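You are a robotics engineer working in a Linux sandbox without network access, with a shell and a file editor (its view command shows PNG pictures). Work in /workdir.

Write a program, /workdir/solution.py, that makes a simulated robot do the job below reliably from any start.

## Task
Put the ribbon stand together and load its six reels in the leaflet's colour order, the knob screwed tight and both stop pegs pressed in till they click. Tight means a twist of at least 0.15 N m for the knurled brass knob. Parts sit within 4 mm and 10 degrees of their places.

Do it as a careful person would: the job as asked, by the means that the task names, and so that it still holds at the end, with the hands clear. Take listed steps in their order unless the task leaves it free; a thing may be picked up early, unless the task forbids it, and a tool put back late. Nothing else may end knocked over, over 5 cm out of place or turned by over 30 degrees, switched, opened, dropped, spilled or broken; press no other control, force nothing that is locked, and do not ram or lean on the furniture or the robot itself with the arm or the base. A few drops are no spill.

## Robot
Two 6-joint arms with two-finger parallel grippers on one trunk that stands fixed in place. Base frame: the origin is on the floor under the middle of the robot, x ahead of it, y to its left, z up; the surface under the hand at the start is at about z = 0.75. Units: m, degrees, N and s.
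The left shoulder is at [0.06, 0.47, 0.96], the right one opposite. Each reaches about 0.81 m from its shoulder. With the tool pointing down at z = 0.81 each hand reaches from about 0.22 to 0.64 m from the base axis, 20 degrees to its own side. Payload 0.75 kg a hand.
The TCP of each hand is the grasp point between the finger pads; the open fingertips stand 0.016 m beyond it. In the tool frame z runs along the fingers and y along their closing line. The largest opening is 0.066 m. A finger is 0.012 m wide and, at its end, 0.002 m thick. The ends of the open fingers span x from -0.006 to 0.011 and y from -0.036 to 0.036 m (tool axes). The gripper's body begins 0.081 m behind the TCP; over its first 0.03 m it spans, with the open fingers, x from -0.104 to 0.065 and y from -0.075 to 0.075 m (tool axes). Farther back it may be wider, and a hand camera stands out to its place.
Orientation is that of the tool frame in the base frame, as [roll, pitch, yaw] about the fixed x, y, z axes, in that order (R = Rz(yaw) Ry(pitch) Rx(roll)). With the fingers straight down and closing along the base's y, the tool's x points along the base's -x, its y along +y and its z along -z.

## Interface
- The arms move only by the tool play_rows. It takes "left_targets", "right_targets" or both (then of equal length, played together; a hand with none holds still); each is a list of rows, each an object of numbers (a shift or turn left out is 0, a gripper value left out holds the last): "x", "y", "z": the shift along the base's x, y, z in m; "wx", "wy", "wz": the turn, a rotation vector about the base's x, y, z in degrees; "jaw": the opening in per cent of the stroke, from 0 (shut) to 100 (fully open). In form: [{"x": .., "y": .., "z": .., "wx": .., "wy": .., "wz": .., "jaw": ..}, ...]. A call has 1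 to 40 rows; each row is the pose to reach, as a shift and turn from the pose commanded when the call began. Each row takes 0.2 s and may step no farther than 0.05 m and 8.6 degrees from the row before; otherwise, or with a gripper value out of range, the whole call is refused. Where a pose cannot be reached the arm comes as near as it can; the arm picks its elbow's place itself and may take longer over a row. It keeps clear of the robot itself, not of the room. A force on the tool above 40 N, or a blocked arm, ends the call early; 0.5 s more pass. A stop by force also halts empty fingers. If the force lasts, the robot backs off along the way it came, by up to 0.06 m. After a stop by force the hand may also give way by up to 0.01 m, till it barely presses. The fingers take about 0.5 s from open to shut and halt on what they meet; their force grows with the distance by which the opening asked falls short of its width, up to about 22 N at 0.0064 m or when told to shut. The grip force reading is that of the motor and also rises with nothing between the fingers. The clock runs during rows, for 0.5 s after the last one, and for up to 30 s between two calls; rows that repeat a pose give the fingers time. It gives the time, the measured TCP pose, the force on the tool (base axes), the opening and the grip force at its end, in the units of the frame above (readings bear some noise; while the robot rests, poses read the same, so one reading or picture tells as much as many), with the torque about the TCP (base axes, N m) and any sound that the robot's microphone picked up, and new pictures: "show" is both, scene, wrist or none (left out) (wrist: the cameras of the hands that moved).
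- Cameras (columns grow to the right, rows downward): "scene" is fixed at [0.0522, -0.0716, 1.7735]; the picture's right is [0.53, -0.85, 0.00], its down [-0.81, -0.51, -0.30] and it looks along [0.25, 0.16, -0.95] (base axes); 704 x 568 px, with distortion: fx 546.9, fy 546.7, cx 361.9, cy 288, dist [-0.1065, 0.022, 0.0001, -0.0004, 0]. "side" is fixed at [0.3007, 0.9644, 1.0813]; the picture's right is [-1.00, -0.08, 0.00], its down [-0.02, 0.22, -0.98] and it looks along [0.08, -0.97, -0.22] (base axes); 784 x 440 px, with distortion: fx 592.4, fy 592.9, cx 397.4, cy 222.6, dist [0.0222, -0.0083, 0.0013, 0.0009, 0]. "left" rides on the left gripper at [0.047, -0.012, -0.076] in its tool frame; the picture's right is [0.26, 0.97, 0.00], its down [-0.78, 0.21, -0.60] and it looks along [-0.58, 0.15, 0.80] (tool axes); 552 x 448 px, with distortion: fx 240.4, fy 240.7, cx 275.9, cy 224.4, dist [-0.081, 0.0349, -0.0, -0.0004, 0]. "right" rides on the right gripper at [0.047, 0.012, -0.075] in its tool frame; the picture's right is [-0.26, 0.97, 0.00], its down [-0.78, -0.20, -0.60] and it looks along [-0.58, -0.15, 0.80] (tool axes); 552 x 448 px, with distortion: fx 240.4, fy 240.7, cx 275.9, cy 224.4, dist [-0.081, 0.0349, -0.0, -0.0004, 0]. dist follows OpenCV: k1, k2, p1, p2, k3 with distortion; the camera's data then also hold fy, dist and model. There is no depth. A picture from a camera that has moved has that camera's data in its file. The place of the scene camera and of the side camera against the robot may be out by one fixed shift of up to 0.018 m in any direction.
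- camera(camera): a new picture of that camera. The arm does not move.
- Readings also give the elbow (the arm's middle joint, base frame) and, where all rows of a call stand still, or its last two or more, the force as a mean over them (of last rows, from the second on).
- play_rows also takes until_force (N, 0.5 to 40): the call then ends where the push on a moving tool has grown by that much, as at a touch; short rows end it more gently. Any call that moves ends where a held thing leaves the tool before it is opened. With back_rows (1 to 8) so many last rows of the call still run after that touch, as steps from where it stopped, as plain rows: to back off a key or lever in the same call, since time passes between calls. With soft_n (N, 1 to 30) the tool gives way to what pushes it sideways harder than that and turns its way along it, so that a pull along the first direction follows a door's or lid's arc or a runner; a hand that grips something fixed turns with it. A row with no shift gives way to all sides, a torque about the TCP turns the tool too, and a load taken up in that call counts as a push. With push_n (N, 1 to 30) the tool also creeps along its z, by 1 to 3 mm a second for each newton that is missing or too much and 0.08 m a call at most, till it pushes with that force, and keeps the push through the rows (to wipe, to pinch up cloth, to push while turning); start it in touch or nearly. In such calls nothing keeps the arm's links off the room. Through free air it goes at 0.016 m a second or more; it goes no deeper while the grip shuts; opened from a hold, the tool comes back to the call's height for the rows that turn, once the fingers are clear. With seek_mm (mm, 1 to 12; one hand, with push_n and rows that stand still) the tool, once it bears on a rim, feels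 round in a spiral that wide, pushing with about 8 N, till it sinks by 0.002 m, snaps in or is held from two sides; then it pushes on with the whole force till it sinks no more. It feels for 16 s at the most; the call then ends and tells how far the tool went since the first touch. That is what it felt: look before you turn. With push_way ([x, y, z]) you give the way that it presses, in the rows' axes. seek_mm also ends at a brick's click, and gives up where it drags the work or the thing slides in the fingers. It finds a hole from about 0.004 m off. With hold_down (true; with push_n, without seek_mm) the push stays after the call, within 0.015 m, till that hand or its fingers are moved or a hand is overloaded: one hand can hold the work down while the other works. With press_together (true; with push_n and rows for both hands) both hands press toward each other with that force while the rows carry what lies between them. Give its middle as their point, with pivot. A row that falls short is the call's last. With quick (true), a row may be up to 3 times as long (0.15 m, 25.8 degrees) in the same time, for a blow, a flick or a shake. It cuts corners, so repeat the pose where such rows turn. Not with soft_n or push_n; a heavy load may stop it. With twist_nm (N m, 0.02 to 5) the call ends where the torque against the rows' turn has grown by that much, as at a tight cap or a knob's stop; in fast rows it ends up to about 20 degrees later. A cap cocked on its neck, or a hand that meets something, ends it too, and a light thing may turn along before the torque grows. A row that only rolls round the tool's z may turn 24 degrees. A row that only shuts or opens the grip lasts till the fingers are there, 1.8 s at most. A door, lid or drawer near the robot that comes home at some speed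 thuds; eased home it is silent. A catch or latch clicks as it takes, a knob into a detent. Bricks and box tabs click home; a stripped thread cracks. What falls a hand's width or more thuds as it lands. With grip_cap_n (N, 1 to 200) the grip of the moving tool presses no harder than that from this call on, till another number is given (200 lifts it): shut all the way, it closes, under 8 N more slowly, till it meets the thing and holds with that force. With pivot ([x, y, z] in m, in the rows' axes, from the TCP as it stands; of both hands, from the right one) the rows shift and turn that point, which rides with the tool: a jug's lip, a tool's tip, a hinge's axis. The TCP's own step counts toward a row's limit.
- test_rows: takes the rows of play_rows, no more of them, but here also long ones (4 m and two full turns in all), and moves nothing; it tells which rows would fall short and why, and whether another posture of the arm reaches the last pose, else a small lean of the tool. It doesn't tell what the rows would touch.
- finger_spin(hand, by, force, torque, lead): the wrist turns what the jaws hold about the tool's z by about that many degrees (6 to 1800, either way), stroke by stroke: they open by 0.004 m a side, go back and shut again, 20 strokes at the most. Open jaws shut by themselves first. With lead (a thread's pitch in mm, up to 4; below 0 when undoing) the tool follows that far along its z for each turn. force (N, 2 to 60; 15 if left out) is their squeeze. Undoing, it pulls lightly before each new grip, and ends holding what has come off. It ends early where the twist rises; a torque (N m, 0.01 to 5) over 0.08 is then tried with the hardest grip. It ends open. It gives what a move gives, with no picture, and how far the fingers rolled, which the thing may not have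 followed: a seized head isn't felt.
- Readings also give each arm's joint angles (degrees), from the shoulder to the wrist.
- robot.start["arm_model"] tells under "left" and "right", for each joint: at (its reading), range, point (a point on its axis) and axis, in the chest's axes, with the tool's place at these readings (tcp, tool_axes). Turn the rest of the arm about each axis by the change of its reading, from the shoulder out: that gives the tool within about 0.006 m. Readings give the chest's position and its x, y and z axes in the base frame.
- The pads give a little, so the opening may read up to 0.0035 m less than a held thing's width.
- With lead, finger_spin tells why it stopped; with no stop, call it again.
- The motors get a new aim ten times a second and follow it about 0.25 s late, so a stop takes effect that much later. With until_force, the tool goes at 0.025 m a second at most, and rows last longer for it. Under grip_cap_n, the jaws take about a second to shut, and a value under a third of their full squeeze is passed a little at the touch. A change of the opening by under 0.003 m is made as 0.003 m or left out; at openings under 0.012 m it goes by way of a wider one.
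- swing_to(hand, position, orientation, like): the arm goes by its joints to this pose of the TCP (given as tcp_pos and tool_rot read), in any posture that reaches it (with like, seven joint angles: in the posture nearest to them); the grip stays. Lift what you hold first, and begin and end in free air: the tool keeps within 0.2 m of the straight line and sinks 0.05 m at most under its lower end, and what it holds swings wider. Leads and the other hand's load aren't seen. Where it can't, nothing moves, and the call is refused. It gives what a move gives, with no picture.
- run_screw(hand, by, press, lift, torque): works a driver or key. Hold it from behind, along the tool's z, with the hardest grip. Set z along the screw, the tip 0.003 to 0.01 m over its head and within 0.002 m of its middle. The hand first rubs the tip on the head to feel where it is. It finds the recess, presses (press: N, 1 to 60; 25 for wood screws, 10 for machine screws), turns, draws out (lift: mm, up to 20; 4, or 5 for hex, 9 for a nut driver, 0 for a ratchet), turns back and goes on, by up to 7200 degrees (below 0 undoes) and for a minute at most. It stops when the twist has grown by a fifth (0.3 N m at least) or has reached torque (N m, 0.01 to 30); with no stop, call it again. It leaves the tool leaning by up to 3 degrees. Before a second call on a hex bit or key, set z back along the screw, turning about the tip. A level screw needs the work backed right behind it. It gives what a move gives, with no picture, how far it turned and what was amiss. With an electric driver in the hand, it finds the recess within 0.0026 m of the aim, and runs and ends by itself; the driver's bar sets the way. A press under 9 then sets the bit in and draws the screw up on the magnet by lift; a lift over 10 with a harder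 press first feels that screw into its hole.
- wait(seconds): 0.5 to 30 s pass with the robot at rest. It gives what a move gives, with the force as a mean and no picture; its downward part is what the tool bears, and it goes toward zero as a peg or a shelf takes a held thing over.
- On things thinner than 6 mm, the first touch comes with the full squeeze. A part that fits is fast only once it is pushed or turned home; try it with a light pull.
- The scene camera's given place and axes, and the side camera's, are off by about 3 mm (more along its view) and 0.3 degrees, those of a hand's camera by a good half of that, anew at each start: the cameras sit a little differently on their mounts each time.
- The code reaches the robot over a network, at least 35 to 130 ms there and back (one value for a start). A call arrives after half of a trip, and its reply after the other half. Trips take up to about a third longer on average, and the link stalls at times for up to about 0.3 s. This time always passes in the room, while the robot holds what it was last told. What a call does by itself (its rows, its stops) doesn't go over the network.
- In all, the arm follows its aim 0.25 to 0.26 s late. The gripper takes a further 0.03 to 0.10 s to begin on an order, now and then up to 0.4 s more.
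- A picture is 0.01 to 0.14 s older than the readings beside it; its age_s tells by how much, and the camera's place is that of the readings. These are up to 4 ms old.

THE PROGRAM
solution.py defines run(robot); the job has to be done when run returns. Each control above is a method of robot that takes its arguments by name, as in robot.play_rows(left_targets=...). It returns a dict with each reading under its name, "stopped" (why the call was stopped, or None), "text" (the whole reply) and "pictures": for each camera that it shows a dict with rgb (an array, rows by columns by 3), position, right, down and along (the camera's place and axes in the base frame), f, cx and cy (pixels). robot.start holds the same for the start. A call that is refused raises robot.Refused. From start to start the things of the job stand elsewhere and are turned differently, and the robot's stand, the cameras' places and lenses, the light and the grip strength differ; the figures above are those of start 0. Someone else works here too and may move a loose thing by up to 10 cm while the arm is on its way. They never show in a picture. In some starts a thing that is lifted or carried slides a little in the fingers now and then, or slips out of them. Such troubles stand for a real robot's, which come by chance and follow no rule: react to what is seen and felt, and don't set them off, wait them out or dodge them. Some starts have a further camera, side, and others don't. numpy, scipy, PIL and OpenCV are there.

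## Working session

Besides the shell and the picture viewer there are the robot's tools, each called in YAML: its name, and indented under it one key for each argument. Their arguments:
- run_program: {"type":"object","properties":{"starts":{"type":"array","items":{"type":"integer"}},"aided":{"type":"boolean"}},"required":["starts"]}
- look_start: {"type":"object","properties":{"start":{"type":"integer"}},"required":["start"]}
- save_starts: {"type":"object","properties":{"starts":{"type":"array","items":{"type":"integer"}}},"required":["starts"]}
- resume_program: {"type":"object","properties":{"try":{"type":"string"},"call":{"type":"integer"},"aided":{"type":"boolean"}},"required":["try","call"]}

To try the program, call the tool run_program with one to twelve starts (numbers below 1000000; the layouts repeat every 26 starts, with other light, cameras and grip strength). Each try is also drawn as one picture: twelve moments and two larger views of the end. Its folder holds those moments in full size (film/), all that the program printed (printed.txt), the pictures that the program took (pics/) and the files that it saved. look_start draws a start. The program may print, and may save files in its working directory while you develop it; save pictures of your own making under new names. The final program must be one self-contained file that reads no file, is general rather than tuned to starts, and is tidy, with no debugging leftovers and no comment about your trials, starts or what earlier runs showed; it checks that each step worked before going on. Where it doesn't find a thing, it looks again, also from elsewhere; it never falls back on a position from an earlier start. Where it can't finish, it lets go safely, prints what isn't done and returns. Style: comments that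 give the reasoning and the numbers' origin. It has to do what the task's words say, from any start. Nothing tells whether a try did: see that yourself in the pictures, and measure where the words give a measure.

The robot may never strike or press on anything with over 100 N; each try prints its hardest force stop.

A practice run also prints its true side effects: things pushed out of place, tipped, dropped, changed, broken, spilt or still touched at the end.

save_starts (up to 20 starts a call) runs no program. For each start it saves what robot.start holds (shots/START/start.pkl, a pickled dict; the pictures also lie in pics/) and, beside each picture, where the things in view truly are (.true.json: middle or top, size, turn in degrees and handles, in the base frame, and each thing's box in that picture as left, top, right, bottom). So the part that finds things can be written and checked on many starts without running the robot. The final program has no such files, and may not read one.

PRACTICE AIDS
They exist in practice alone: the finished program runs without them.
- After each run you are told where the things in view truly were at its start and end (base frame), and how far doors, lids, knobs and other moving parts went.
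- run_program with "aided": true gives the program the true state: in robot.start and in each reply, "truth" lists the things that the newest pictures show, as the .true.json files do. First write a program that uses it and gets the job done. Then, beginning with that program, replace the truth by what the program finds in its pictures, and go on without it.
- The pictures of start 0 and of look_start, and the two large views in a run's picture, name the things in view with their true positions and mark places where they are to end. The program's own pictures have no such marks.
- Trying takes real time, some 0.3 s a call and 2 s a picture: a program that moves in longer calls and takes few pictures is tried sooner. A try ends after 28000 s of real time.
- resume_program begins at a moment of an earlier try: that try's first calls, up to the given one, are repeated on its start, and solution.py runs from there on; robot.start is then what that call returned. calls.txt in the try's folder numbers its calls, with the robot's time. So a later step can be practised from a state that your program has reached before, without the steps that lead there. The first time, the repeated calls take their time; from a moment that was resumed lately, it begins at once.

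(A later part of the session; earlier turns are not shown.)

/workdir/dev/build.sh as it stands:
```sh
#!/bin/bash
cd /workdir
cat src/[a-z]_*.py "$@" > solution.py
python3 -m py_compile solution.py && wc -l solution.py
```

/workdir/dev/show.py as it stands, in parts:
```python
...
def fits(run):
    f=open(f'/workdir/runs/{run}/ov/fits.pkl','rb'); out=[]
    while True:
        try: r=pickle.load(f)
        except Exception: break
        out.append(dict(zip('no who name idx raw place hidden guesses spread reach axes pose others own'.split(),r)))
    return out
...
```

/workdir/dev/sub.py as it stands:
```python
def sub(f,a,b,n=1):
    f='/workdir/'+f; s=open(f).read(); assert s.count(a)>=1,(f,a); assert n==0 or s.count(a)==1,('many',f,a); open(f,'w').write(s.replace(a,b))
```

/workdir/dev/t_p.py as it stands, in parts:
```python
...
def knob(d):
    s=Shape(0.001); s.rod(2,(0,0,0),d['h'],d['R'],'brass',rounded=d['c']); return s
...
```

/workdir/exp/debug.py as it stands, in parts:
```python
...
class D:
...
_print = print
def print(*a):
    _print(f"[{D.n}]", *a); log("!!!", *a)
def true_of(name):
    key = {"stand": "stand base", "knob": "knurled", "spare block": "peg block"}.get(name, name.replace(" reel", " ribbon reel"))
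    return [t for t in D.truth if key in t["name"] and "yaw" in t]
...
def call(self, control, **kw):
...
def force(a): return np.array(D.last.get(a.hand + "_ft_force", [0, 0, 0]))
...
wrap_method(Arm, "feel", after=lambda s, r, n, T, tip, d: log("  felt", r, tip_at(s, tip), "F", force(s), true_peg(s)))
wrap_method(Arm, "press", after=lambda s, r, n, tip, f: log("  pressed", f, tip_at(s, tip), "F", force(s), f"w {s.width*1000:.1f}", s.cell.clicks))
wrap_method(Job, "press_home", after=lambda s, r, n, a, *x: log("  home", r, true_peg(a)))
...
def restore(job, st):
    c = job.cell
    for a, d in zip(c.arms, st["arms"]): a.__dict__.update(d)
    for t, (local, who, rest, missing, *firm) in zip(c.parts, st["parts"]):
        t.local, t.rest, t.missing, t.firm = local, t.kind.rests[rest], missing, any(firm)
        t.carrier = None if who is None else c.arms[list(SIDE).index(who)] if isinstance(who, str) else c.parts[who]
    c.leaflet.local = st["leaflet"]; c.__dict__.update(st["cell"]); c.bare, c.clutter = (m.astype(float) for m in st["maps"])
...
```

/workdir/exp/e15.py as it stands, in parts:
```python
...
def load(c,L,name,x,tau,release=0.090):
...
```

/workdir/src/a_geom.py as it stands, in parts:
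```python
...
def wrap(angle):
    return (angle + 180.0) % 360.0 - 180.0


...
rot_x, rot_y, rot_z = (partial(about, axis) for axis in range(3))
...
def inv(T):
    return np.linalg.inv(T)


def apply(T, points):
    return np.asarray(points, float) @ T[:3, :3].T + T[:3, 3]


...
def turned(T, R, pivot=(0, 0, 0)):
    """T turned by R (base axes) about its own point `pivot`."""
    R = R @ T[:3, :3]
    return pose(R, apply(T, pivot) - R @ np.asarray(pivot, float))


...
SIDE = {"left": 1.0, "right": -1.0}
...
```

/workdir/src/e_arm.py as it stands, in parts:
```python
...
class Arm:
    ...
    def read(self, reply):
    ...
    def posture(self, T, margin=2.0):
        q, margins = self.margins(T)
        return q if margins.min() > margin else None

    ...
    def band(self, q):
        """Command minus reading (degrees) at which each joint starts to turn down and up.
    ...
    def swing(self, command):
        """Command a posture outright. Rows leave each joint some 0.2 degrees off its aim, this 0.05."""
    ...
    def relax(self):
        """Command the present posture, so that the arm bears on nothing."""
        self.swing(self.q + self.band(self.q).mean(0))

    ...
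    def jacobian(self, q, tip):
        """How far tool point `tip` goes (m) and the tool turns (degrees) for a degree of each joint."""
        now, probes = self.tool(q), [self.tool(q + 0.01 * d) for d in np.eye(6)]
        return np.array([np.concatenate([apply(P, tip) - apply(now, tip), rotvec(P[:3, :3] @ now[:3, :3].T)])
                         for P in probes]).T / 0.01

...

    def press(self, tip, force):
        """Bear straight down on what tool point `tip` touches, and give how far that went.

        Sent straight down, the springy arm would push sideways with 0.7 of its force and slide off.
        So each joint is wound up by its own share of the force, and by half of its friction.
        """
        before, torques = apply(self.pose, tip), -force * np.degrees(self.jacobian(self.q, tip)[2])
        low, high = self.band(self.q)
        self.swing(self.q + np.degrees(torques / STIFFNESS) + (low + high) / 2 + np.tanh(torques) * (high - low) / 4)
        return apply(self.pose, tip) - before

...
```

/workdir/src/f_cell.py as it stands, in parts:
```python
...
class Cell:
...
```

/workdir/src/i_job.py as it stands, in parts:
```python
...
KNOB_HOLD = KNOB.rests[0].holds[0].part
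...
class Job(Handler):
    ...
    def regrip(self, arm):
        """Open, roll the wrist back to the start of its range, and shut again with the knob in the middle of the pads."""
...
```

```bash
cd /workdir; for r in runs/03[2458]_*; do echo -n "$(basename $r): "; awk '/=== STEP knob/{f=1} /=== STEP (first|green|[a-z]* reel)/{if(f)exit} f' $r/log.txt | grep -E "  roll" | awk '{q=$5<0?-$5:$5; if (q<158) printf "%s(lag %s) ", $9, $7}'; python3 - <<E
import re,glob
t=open("$r/calls.txt").read()
print("", end="\n")
E
done; grep -h "grasp_force" -r runs/038_start13/calls.txt | head -3; head -c 600 runs/038_start13/calls.txt
```

```text
032_start0: 0.15(lag -0.7) 0.13(lag -0.7) 0.13(lag -0.9) 0.1(lag -0.6) 0.15(lag -1.0) 0.27(lag -1.2) 
032_start10: 0.26(lag -1.3) 0.02(lag -0.3) -0.14(lag 0.1) 0.06(lag -0.3) 0.06(lag -0.5) 0.07(lag 0.1) -0.07(lag -0.0) 0.0(lag -0.6) 0.0(lag -0.4) -0.04(lag -0.4) 0.0(lag -0.2) 0.0(lag -0.5) 0.0(lag -0.2) 0.02(lag -0.7) 0.07(lag -0.5) 0.06(lag -0.7) 0.02(lag -0.4) 0.07(lag -0.6) -0.05(lag -0.3) 0.06(lag -0.8) 0.02(lag -0.3) 0.1(lag -0.5) -0.11(lag -0.2) 0.09(lag -0.6) 0.05(lag -0.7) -0.05(lag -0.3) 0.05(lag -0.4) 0.07(lag -0.4) 0.02(lag -0.4) -0.01(lag -0.0) 0.01(lag -0.4) 0.04(lag -0.4) 0.0(lag -0.1) -0.07(lag -0.1) 0.1(lag -0.3) 0.07(lag -0.5) 0.04(lag -0.8) 0.0(lag -0.6) 0.0(lag -0.3) 0.03(lag -0.3) 0.17(lag -0.9) -0.08(lag -0.1) 0.01(lag -0.4) 0.05(lag -0.4) -0.01(lag 0.1) -0.01(lag -0.5) 0.06(lag -0.6) 0.07(lag -0.5) -0.05(lag 0.1) -0.04(lag -0.1) 0.13(lag -0.7) 0.04(lag -0.6) 0.0(lag 0.0) -0.07(lag -0.4) 0.07(lag -0.5) 0.04(lag -0.4) 0.02(lag -0.4) -0.04(lag -0.4) 0.07(lag -0.9) 0.02(lag -0.4) 0.04(lag -0.6) -0.03(lag -0.3) 0.08(lag -0.6) 0.02(lag -0.6) -0.02(lag -0.4) -0.04(lag -0.2) 0.05(lag -0.4) 0.0(lag -0.2) -0.01(lag -0.3) -0.02(lag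 -0.4) 0.0(lag -0.3) -0.03(lag -0.1) 0.04(lag -0.4) 0.05(lag -0.4) 0.03(lag -0.2) -0.08(lag 0.0) 0.1(lag -0.7) 0.1(lag -0.5) 0.0(lag -0.2) -0.01(lag -0.2) 0.03(lag -0.4) 0.12(lag -0.6) 0.03(lag -0.5) -0.05(lag -0.2) 0.08(lag -0.5) 0.12(lag -0.7) -0.03(lag -0.0) 0.09(lag -0.6) 0.03(lag -0.3) 0.03(lag -0.5) 0.04(lag -0.2) -0.06(lag -0.6) 0.07(lag -0.6) 0.08(lag -0.4) 0.05(lag -0.5) 0.09(lag -0.5) -0.02(lag -0.1) 0.01(lag -0.4) 0.04(lag -0.5) -0.05(lag -0.2) -0.05(lag -0.5) 0.07(lag -0.6) 0.06(lag -0.4) 0.02(lag -0.6) 0.0(lag -0.3) 0.07(lag -0.7) 0.12(lag -0.7) 0.03(lag -0.4) 0.03(lag -0.4) 0.15(lag -0.9) 0.15(lag -0.9) 0.05(lag -0.6) 0.07(lag -0.5) 
032_start13: 0.24(lag -1.2) 0.1(lag -0.7) 0.06(lag -0.4) 0.08(lag -0.7) 0.18(lag -0.9) 0.14(lag -0.6) 0.02(lag -0.6) 0.1(lag -0.7) 
032_start24: 0.3(lag -1.2) 0.16(lag -1.2) 0.16(lag -0.7) 0.1(lag -0.6) 0.06(lag -0.5) 0.08(lag -0.7) 0.24(lag -1.1) 0.12(lag -0.5) 0.18(lag -0.6) 0.14(lag -0.8) 0.16(lag -0.9) 0.21(lag -1.0) 0.15(lag -0.8) 0.22(lag -0.6) 0.31(lag -1.2) 0.21(lag -1.0) 0.05(lag -0.6) 0.07(lag -0.5) 0.01(lag -0.3) 0.14(lag -0.8) 0.21(lag -1.1) 0.2(lag -1.1) 0.22(lag -1.1) 0.26(lag -1.4) 0.13(lag -0.8) 0.11(lag -0.6) 0.09(lag -0.6) -0.01(lag -0.4) 0.12(lag -0.3) 0.18(lag -0.8) 0.25(lag -0.9) 0.07(lag -0.6) 0.19(lag -0.8) 0.2(lag -0.9) 0.11(lag -0.3) 0.18(lag -1.1) 0.23(lag -1.1) 0.23(lag -1.2) 0.16(lag -0.9) 0.2(lag -0.8) 0.25(lag -1.0) 0.1(lag -0.7) 0.19(lag -0.6) 0.2(lag -0.8) 0.15(lag -0.9) 0.2(lag -0.9) 0.17(lag -1.1) 0.21(lag -0.9) 0.14(lag -1.1) 0.23(lag -0.9) 0.19(lag -0.9) 0.21(lag -0.8) 0.15(lag -0.7) 0.2(lag -1.2) 0.25(lag -1.5) 0.12(lag -0.6) 0.21(lag -0.9) 0.24(lag -0.5) 
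034_start0: 0.19(lag -0.7) 0.08(lag -0.3) 
034_start10: 0.28(lag -1.2) 0.21(lag -1.1) 
034_start13: 0.21(lag -1.2) 0.16(lag -1.0) 
034_start24: 0.17(lag -1.0) 0.14(lag -0.9) 
035_start26: 0.15(lag -0.6) 0.18(lag -1.0) 0.08(lag -0.4) 0.07(lag -0.2) 0.11(lag -0.9) 
035_start28: 0.01(lag -0.5) 0.07(lag -0.9) 
035_start31: 0.17(lag -1.0) 0.08(lag -0.8) 
035_start34: 0.18(lag -0.9) 0.3(lag -1.5) 
035_start35: 
035_start36: 0.11(lag -0.7) 0.06(lag -0.7) 
035_start39: 0.21(lag -1.0) 0.14(lag -0.8) 
035_start41: 0.23(lag 1.0) 0.14(lag 0.8) 
038_start10: 0.19(lag -1.0) 0.11(lag -0.8) 
038_start13: 0.22(lag -1.3) 0.13(lag -0.6) 0.19(lag -1.2) 0.15(lag -0.8) 
038_start15: 
038_start2: 0.15(lag -1.0) 0.18(lag -1.0) 
038_start5: 0.23(lag -0.8) 0.04(lag -0.7) 
038_start7: 0.21(lag -1.1) 0.34(lag -1.7) 
1 4.0 s play_rows
2 8.1 s play_rows
3 8.3 s camera
4 18.7 s play_rows
5 18.9 s camera
6 21.5 s play_rows
7 21.6 s camera
8 26.5 s play_rows
9 28.4 s play_rows
10 28.5 s camera
11 32.0 s play_rows
12 32.1 s camera
13 37.0 s play_rows
14 39.2 s play_rows
15 39.4 s camera
16 44.0 s play_rows
17 47.7 s play_rows
18 47.9 s camera
19 50.5 s play_rows
20 50.7 s camera
21 55.5 s play_rows
22 57.4 s play_rows
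23 57.6 s camera
24 61.0 s play_rows
25 61.2 s camera
26 66.1 s play_rows
27 68.3 s play_rows
28 68.5 s camera
29 102.9 s play_rows
30 103.1 s camera
31 108.6 s play_rows
32 108.8 s camera
33 110.
```

```bash
cd /workdir; cat exp/s1.py | head -30; ls runs/038_start13/ov/state*; sed -n 238,246p runs/038_start13/calls.txt
```

```text
def run(robot):
    os.makedirs("ov", exist_ok=True); D.log = open("log.txt", "w"); D.fits = open("ov/fits.pkl", "wb")
    st = pickle.load(open("/workdir/runs/038_start15/ov/state_0028.pkl", "rb")); D.n = 200
    robot.start = robot.wait(seconds=0.5); robot.start["pictures"] = {h: robot.camera(camera=h)["pictures"][h] for h in SIDE}
    job = Job(Cell(robot)); aims = [a.aim for a in job.cell.arms]; qs = [a.q for a in job.cell.arms]; restore(job, st); cell = job.cell
    cell.call("wait", seconds=0.5); arm = cell.arms[0]; arm.relax(); z0 = arm.pose[2, 3]; q0 = arm.q.copy()
    for d in (2, 4, 6, 8, 10, 12):
        r = arm.play([q0 + arm.band(q0)[0] * (0, 1, 0, 0, 0, 0) + (0, -d, 0, 0, 0, 0)] * 5)
        _print(d, "dq", arm.q - q0, "lag", arm.aim - arm.q, "dz", round((arm.pose[2, 3] - z0) * 1000), "F", force(arm), r["stopped"])
        if arm.pose[2, 3] - z0 > 0.07 or r["stopped"]: break
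runs/038_start13/ov/state_0028.pkl
runs/038_start13/ov/state_0059.pkl
runs/038_start13/ov/state_0073.pkl
runs/038_start13/ov/state_0086.pkl
runs/038_start13/ov/state_0140.pkl
runs/038_start13/ov/state_0268.pkl
runs/038_start13/ov/state_0308.pkl
runs/038_start13/ov/state_0456.pkl
runs/038_start13/ov/state_0561.pkl
runs/038_start13/ov/state_0741.pkl
runs/038_start13/ov/state_0925.pkl
runs/038_start13/ov/state_0955.pkl
runs/038_start13/ov/state_1156.pkl
runs/038_start13/ov/state_1324.pkl
runs/038_start13/ov/state_1481.pkl
238 452.7 s swing_to
239 454.2 s play_rows
240 457.6 s play_rows
241 458.5 s swing_to
242 459.4 s swing_to
243 460.8 s play_rows
244 462.3 s play_rows
245 462.4 s camera
246 463.5 s swing_to
```

```bash
cd /workdir; grep -E "STEP|!!!" runs/038_start13/log.txt | cut -c1-120; cd dev; cat > ed.py <<'E'
from sub import sub
sub('src/e_arm.py','''    def press(self, tip, force):
        """Bear straight down on what tool point `tip` touches, and give how far that went.
''','''    def press(self, tip, force, q=None):
        """Bear straight down on what tool point `tip` touches, in this posture or in `q`; gives how far the tip went.
''')
sub('src/e_arm.py','''        before, torques = apply(self.pose, tip), -force * np.degrees(self.jacobian(self.q, tip)[2])
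        low, high = self.band(self.q)
        self.swing(self.q + np.degrees''','''        q = self.q if q is None else q
        before, torques = apply(self.pose, tip), -force * np.degrees(self.jacobian(q, tip)[2])
        low, high = self.band(q)
        self.swing(q + np.degrees''')
E
python3 ed.py; cd ..; cat > exp/k1.py <<'E'


def run(robot):
    os.makedirs("ov", exist_ok=True); D.log = open("log.txt", "w"); D.fits = open("ov/fits.pkl", "wb")
    st = pickle.load(open("/workdir/runs/038_start13/ov/state_0268.pkl", "rb")); D.n = 244
    robot.start = robot.wait(seconds=0.5); robot.start["pictures"] = {h: robot.camera(camera=h)["pictures"][h] for h in SIDE}
    job = Job(Cell(robot)); restore(job, st); cell = job.cell
    cell.call("wait", seconds=0.5); arm = cell.arms[0]; arm.relax(); knob = cell.knob
    def show(tag):
        F, tq = force(arm), arm.torque[2]; gf = D.last["left_grasp_force"]
        D.truth = robot.camera(camera="left")["truth"]
        k, s = true_of("knob")[0], true_of("stand")[0]
        _print(tag, f"q6 {arm.q[5]:.1f} lag {arm.aim[5]-arm.q[5]:.1f} tq {tq:.2f} F", F, "at", apply(arm.pose, KNOB_HOLD[:3, 3]) * 1000, f"w {arm.width*1000:.1f} g {gf} knob {wrap(k['yaw']-s['yaw']):.0f} stand {s['yaw']:.0f}", s["centre"][:2])
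    for F, steps in ((8, [4] * 8), (8, [4] * 8), (12, [4] * 8 + [-4] * 12)):
        job.regrip(arm); show("grip")
        for d in steps:
            T = arm.pose; middle = (inv(T) @ knob.pose)[:3, 3] * (1, 0, 1)
            arm.press(middle, F, arm.posture(T @ turned(np.eye(4), rot_z(d), middle))); show(f"F{F} {d}")
        arm.relax(); show("relaxed")
E
dev/build.sh exp/debug.py exp/k1.py
```

```text
  28   68.3 === STEP cross bar cpu 45
  59  141.7 === STEP knob cpu 47
  70  159.8 !!! knob: the knob is not where it was
  73  164.3 === STEP knob cpu 48
  83  182.0 !!! knob: the knob is not where it was
  86  186.7 === STEP knob cpu 50
 138  263.9 !!! knob: the knob does not go onto the stud
 140  266.7 === STEP knob cpu 53
 268  488.6 !!! knob: the cross bar can't be made out on the stand
 268  488.6 === STEP knob cpu 56
 308  538.4 === STEP first stop peg cpu 57
 454  680.7 !!! first stop peg: the stop peg does not find its hole
 456  683.0 === STEP first stop peg cpu 61
 561  802.4 === STEP second stop peg cpu 65
 739  995.9 !!! second stop peg: the stop peg does not find its hole
 741  998.3 === STEP second stop peg cpu 69
 925 1198.7 !!! second stop peg: the stop peg does not click
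 925 1198.7 === STEP second stop peg cpu 72
 952 1233.9 !!! second stop peg: the stop peg is not in its hole
 955 1238.2 === STEP second stop peg cpu 72
1154 1459.7 !!! second stop peg: the stop peg does not find its hole
1156 1462.0 === STEP second stop peg cpu 76
1322 1645.0 !!! second stop peg: the stop peg does not find its hole
1324 1647.1 === STEP second stop peg cpu 79
1479 1819.2 !!! second stop peg: the stop peg does not find its hole
1481 1821.5 === STEP second stop peg cpu 82
1638 1995.2 !!! second stop peg: the stop peg does not find its hole
1640 1997.5 !!! gave up at: second stop peg
1650 2023.1 !!! Not done: second stop peg
2654 solution.py
```

resume_program:
  try: "038_start13"
  call: 244
  aided: true

```text
start 13: the program crashed; ended at 475 s after 16 calls; force stops 0; side effects: reel knob is still touched; picture: runs/040_start13/film.png
truly, at the start (base frame, m): ribbon stand base middle [0.449, 0.119, 0.82], turned -98.0 degrees; cross bar middle [0.271, 0.085, 0.758], turned 108.0 degrees; purple ribbon reel middle [0.303, 0.29, 0.762], turned 132.0 degrees; blue ribbon reel middle [0.521, 0.436, 0.762], turned -2.0 degrees; green ribbon reel middle [0.476, -0.083, 0.762], turned 178.0 degrees; yellow ribbon reel middle [0.528, 0.304, 0.762], turned -8.0 degrees; pink ribbon reel middle [0.287, -0.154, 0.762], turned 77.0 degrees; red ribbon reel middle [0.388, -0.176, 0.762], turned -8.0 degrees; knurled brass knob middle [0.417, -0.076, 0.758], turned 102.0 degrees; stop peg middle [0.277, 0.36, 0.756], turned -144.0 degrees; stop peg middle [0.555, 0.066, 0.756], turned -70.0 degrees; peg block middle [0.35, 0.025, 0.758], turned -90.0 degrees; spacer strip middle [0.37, -0.35, 0.754], turned -88.0 degrees; purple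 album page middle [0.545, -0.34, 0.77], turned -89.0 degrees; spacer strip middle [0.37, -0.403, 0.754], turned -91.0 degrees; spacer strip middle [0.37, -0.456, 0.754], turned -89.0 degrees
truly, at the end (base frame, m): ribbon stand base middle [0.451, 0.117, 0.82], turned -108.0 degrees; cross bar middle [0.45, 0.117, 0.873], turned 71.0 degrees; purple ribbon reel middle [0.303, 0.29, 0.762], turned 132.0 degrees; blue ribbon reel middle [0.521, 0.436, 0.762], turned -2.0 degrees; green ribbon reel middle [0.476, -0.083, 0.762], turned 178.0 degrees; yellow ribbon reel middle [0.528, 0.304, 0.762], turned -8.0 degrees; pink ribbon reel middle [0.287, -0.154, 0.762], turned 77.0 degrees; red ribbon reel middle [0.388, -0.176, 0.762], turned -8.0 degrees; knurled brass knob middle [0.451, 0.117, 0.889], turned 167.0 degrees; stop peg middle [0.277, 0.36, 0.756], turned -144.0 degrees; stop peg middle [0.555, 0.066, 0.756], turned -70.0 degrees; peg block middle [0.35, 0.025, 0.758], turned -90.0 degrees; ribbon stand leaflet middle [0.692, 0.093, 0.883], turned -90.0 degrees; album back board middle [0.37, -0.65, 0.788], turned -90.0 degrees; spacer strip middle [0.37, -0.509, 0.754], turned -92.0 degrees; spacer strip middle [0.37, -0.456, 0.754], turned -89.0 degrees
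grip q6 165.1 lag -0.1 tq 0.00 F [-9.4  7.7  0.7] at [451.4 123.2 889.8] w 21.6 g 32.6 knob -85 stand -108 [0.451, 0.117]
Traceback (most recent call last):
  File "solution.py", line 2653, in run
    arm.press(middle, F, arm.posture(T @ turned(np.eye(4), rot_z(d), middle))); show(f"F{F} {d}")
    ~~~~~~~~~^^^^^^^^^^^^^^^^^^^^^^^^^^^^^^^^^^^^^^^^^^^^^^^^^^^^^^^^^^^^^^^^^
  File "solution.py", line 2547, in new
    if after: after(self, r, D.n - n, *a, **k)
              ~~~~~^^^^^^^^^^^^^^^^^^^^^^^^^^^
TypeError: <lambda>() takes 5 positional arguments but 6 were given
```

```bash
cd /workdir; sed -i 's/after=lambda s, r, n, tip, f: log("  pressed", f, tip_at(s, tip), "F", force(s),/after=lambda s, r, n, tip, f, q=None: log("  pressed", f, tip_at(s, tip), "F", force(s), "tq", s.torque[2],/' exp/debug.py; dev/build.sh exp/debug.py exp/k1.py
```

```text
2654 solution.py
```

resume_program:
  try: "038_start13"
  call: 244
  aided: true

```text
start 13: the program ran to its end; ended at 527 s after 107 calls; force stops 0; side effects: reel bar is still touched; reel knob is still touched; picture: runs/041_start13/film.png
truly, at the start (base frame, m): ribbon stand base middle [0.449, 0.119, 0.82], turned -98.0 degrees; cross bar middle [0.271, 0.085, 0.758], turned 108.0 degrees; purple ribbon reel middle [0.303, 0.29, 0.762], turned 132.0 degrees; blue ribbon reel middle [0.521, 0.436, 0.762], turned -2.0 degrees; green ribbon reel middle [0.476, -0.083, 0.762], turned 178.0 degrees; yellow ribbon reel middle [0.528, 0.304, 0.762], turned -8.0 degrees; pink ribbon reel middle [0.287, -0.154, 0.762], turned 77.0 degrees; red ribbon reel middle [0.388, -0.176, 0.762], turned -8.0 degrees; knurled brass knob middle [0.417, -0.076, 0.758], turned 102.0 degrees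; stop peg middle [0.277, 0.36, 0.756], turned -144.0 degrees; stop peg middle [0.555, 0.066, 0.756], turned -70.0 degrees; peg block middle [0.35, 0.025, 0.758], turned -90.0 degrees; spacer strip middle [0.37, -0.35, 0.754], turned -88.0 degrees; purple album page middle [0.545, -0.34, 0.77], turned -89.0 degrees; spacer strip middle [0.37, -0.403, 0.754], turned -91.0 degrees; spacer strip middle [0.37, -0.456, 0.754], turned -89.0 degrees
truly, at the end (base frame, m): ribbon stand base middle [0.45, 0.118, 0.821], turned -108.0 degrees; cross bar middle [0.45, 0.117, 0.873], turned 71.0 degrees; purple ribbon reel middle [0.303, 0.29, 0.762], turned 132.0 degrees; blue ribbon reel middle [0.521, 0.436, 0.762], turned -2.0 degrees; green ribbon reel middle [0.476, -0.083, 0.762], turned 178.0 degrees; yellow ribbon reel middle [0.528, 0.304, 0.762], turned -8.0 degrees; pink ribbon reel middle [0.287, -0.154, 0.762], turned 77.0 degrees; red ribbon reel middle [0.388, -0.176, 0.762], turned -8.0 degrees; knurled brass knob middle [0.45, 0.118, 0.889], turned 180.0 degrees; stop peg middle [0.277, 0.36, 0.756], turned -144.0 degrees; stop peg middle [0.555, 0.066, 0.756], turned -70.0 degrees; peg block middle [0.35, 0.025, 0.758], turned -90.0 degrees; ribbon stand leaflet middle [0.692, 0.093, 0.883], turned -90.0 degrees; album back board middle [0.37, -0.65, 0.788], turned -90.0 degrees; spacer strip middle [0.37, -0.509, 0.754], turned -92.0 degrees; spacer strip middle [0.37, -0.456, 0.754], turned -89.0 degrees
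.8 g 33.5 knob -93 stand -108 [0.45, 0.118]
F12 4 q6 157.4 lag -0.3 tq -0.03 F [-3.8  2.1 10. ] at [450.3 124.5 888.8] w 21.6 g 32.7 knob -93 stand -108 [0.45, 0.118]
F12 4 q6 153.7 lag -0.4 tq 0.12 F [ 4.2 -4.4 13.7] at [450.3 124.7 888.4] w 21.4 g 32.4 knob -93 stand -108 [0.45, 0.118]
F12 4 q6 150.5 lag -0.8 tq 0.24 F [ 3.  -3.5 13.1] at [450.2 124.9 888. ] w 21.4 g 32.6 knob -93 stand -108 [0.45, 0.118]
F12 4 q6 147.6 lag -1.2 tq 0.28 F [ 2.7 -3.5 12.7] at [450.  125.2 887.6] w 21.6 g 32.6 knob -93 stand -108 [0.45, 0.118]
F12 4 q6 144.9 lag -1.4 tq 0.25 F [ 6.6 -6.9 16.3] at [450.  125.4 887.3] w 21.6 g 33.3 knob -94 stand -108 [0.45, 0.118]
F12 4 q6 141.8 lag -0.9 tq 0.19 F [ 5.8 -6.3 15.4] at [450.1 125.4 886.8] w 21.8 g 33.3 knob -94 stand -108 [0.45, 0.118]
F12 4 q6 138.6 lag -0.8 tq 0.20 F [ 0.8 -0.8 11.5] at [450.  125.6 886.4] w 21.8 g 33.0 knob -94 stand -108 [0.45, 0.118]
F12 -4 q6 142.2 lag 0.4 tq -0.05 F [ 1.6 -1.6 11.4] at [450.1 125.8 885.9] w 21.8 g 32.8 knob -94 stand -108 [0.45, 0.118]
F12 -4 q6 145.4 lag 0.8 tq -0.16 F [ 7.9 -6.4 16.1] at [450.2 125.4 884.7] w 21.6 g 32.7 knob -94 stand -108 [0.45, 0.118]
F12 -4 q6 148.8 lag 0.6 tq -0.12 F [ 1.5 -1.9 13.8] at [450.1 125.2 884.6] w 21.6 g 33.2 knob -92 stand -108 [0.45, 0.118]
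F12 -4 q6 152.3 lag 0.5 tq -0.12 F [ 0.1 -1.1 15. ] at [450.1 125.1 884.6] w 21.6 g 32.9 knob -90 stand -108 [0.45, 0.118]
F12 -4 q6 155.4 lag 1.0 tq -0.16 F [ 5.1 -5.1 18.6] at [450.2 125.  884.6] w 21.4 g 32.5 knob -87 stand -108 [0.45, 0.118]
F12 -4 q6 158.7 lag 0.7 tq -0.13 F [ 3.8 -3.6 16.9] at [450.2 125.  884.6] w 21.4 g 33.5 knob -85 stand -108 [0.45, 0.118]
F12 -4 q6 161.9 lag 0.8 tq -0.15 F [ 6.4 -5.6 18.1] at [450.1 125.  884.7] w 21.4 g 32.9 knob -81 stand -108 [0.45, 0.118]
F12 -4 q6 164.9 lag 1.0 tq -0.13 F [ 5.3 -6.4 18.4] at [450.  124.9 884.7] w 21.4 g 33.0 knob -78 stand -108 [0.45, 0.118]
F12 -4 q6 168.1 lag 0.9 tq -0.17 F [ 6.  -6.3 18.7] at [450.  124.9 884.7] w 21.4 g 33.0 knob -75 stand -108 [0.45, 0.118]
F12 -4 q6 171.3 lag 0.8 tq -0.16 F [ 5.9 -6.1 18.3] at [450.1 124.9 884.8] w 21.4 g 33.2 knob -72 stand -108 [0.45, 0.118]
F12 -4 q6 171.2 lag -0.0 tq -0.02 F [ 7.4 -8.  17.5] at [450.1 124.8 884.8] w 21.4 g 33.3 knob -72 stand -108 [0.45, 0.118]
F12 -4 q6 171.2 lag -0.0 tq 0.02 F [ 7.1 -6.7 18.3] at [450.1 124.9 884.8] w 21.4 g 33.0 knob -72 stand -108 [0.45, 0.118]
relaxed q6 171.3 lag -0.0 tq 0.03 F [-0.3  0.3  0.4] at [449.9 124.8 885.1] w 21.4 g 32.8 knob -72 stand -108 [0.45, 0.118]
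```

```bash
cd /workdir; head -24 runs/041_start13/printed.txt | cut -c1-150
```

```text
grip q6 165.3 lag -0.3 tq -0.06 F [-10.5   7.7   0.6] at [451.6 122.8 890.7] w 21.6 g 33.2 knob -85 stand -108 [0.451, 0.117]
F8 4 q6 161.6 lag -0.5 tq 0.16 F [ 4.1 -4.4  9.3] at [451.3 122.9 890.2] w 21.6 g 32.7 knob -85 stand -108 [0.451, 0.117]
F8 4 q6 158.8 lag -1.3 tq 0.30 F [-2.2  1.3  7.4] at [451.1 123.1 890. ] w 21.6 g 32.5 knob -86 stand -108 [0.451, 0.117]
F8 4 q6 156.0 lag -1.2 tq 0.32 F [-2.3  0.6  8.2] at [451.1 123.  889.9] w 21.6 g 33.3 knob -87 stand -108 [0.451, 0.117]
F8 4 q6 153.3 lag -1.5 tq 0.33 F [-2.7  1.5  7.6] at [450.9 123.1 889.8] w 21.6 g 33.3 knob -89 stand -108 [0.451, 0.117]
F8 4 q6 150.6 lag -1.4 tq 0.33 F [ 2.4 -2.2 10.6] at [450.9 123.1 889.5] w 21.6 g 33.4 knob -91 stand -108 [0.451, 0.117]
F8 4 q6 147.9 lag -1.4 tq 0.31 F [-3.   2.4  6.5] at [450.8 123.3 889.4] w 21.6 g 33.1 knob -92 stand -108 [0.451, 0.117]
F8 4 q6 145.2 lag -1.4 tq 0.32 F [-3.3  0.9  7. ] at [450.8 123.4 889.2] w 21.8 g 32.7 knob -92 stand -108 [0.451, 0.117]
F8 4 q6 142.4 lag -1.3 tq 0.27 F [-2.   1.1  6.2] at [450.7 123.6 888.9] w 21.8 g 33.1 knob -92 stand -108 [0.451, 0.117]
relaxed q6 142.0 lag 0.3 tq -0.08 F [ 7.  -6.6  5. ] at [450.8 123.5 889. ] w 21.8 g 32.9 knob -92 stand -108 [0.451, 0.117]
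grip q6 164.6 lag 0.1 tq 0.00 F [ 11.  -10.8   0.3] at [450.7 123.8 889.9] w 21.8 g 32.8 knob -92 stand -108 [0.45, 0.117]
F8 4 q6 161.1 lag -0.5 tq 0.10 F [ 1.8 -1.7 10.6] at [450.8 124.1 889.2] w 21.8 g 32.6 knob -92 stand -108 [0.45, 0.117]
F8 4 q6 157.3 lag -0.2 tq 0.01 F [-2.5  1.1  5. ] at [450.4 124.5 888.9] w 21.6 g 32.9 knob -92 stand -108 [0.45, 0.117]
F8 4 q6 154.2 lag -0.9 tq 0.15 F [ 4.4 -4.3  9.3] at [450.3 124.4 888.6] w 21.4 g 32.7 knob -92 stand -108 [0.45, 0.117]
F8 4 q6 151.3 lag -1.0 tq 0.26 F [ 1.1 -1.7  8.6] at [450.2 124.6 888.4] w 21.4 g 32.8 knob -92 stand -108 [0.45, 0.117]
F8 4 q6 148.7 lag -1.4 tq 0.34 F [-3.4  2.9  6.6] at [450.1 125.2 888.3] w 21.6 g 33.1 knob -93 stand -108 [0.45, 0.117]
F8 4 q6 146.4 lag -1.7 tq 0.36 F [-3.   3.2  5.7] at [450.1 125.5 888.2] w 21.6 g 33.1 knob -93 stand -108 [0.45, 0.117]
F8 4 q6 143.9 lag -1.5 tq 0.35 F [-3.4  1.8  6.6] at [449.9 125.8 888.2] w 21.6 g 32.9 knob -93 stand -108 [0.45, 0.117]
F8 4 q6 141.3 lag -1.4 tq 0.27 F [-3.   2.4  7. ] at [449.9 126.2 888.1] w 21.8 g 32.7 knob -93 stand -108 [0.45, 0.117]
relaxed q6 141.1 lag 0.2 tq 0.01 F [ 2.9 -2.8  0.7] at [449.8 126.2 888.3] w 21.8 g 32.6 knob -93 stand -108 [0.45, 0.117]
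grip q6 164.9 lag -0.0 tq -0.03 F [ 7.6 -7.1  0.4] at [450.3 124.1 890.4] w 22.0 g 33.0 knob -93 stand -108 [0.45, 0.118]
F12 4 q6 161.2 lag -0.4 tq 0.04 F [ 6.9 -5.5 16.2] at [450.7 124.3 889.7] w 21.8 g 33.5 knob -93 stand -108 [0.45, 0.118]
F12 4 q6 157.4 lag -0.3 tq -0.03 F [-3.8  2.1 10. ] at [450.3 124.5 888.8] w 21.6 g 32.7 knob -93 stand -108 [0.45, 0.118]
F12 4 q6 153.7 lag -0.4 tq 0.12 F [ 4.2 -4.4 13.7] at [450.3 124.7 888.4] w 21.4 g 32.4 knob -93 stand -108 [0.45, 0.118]
```

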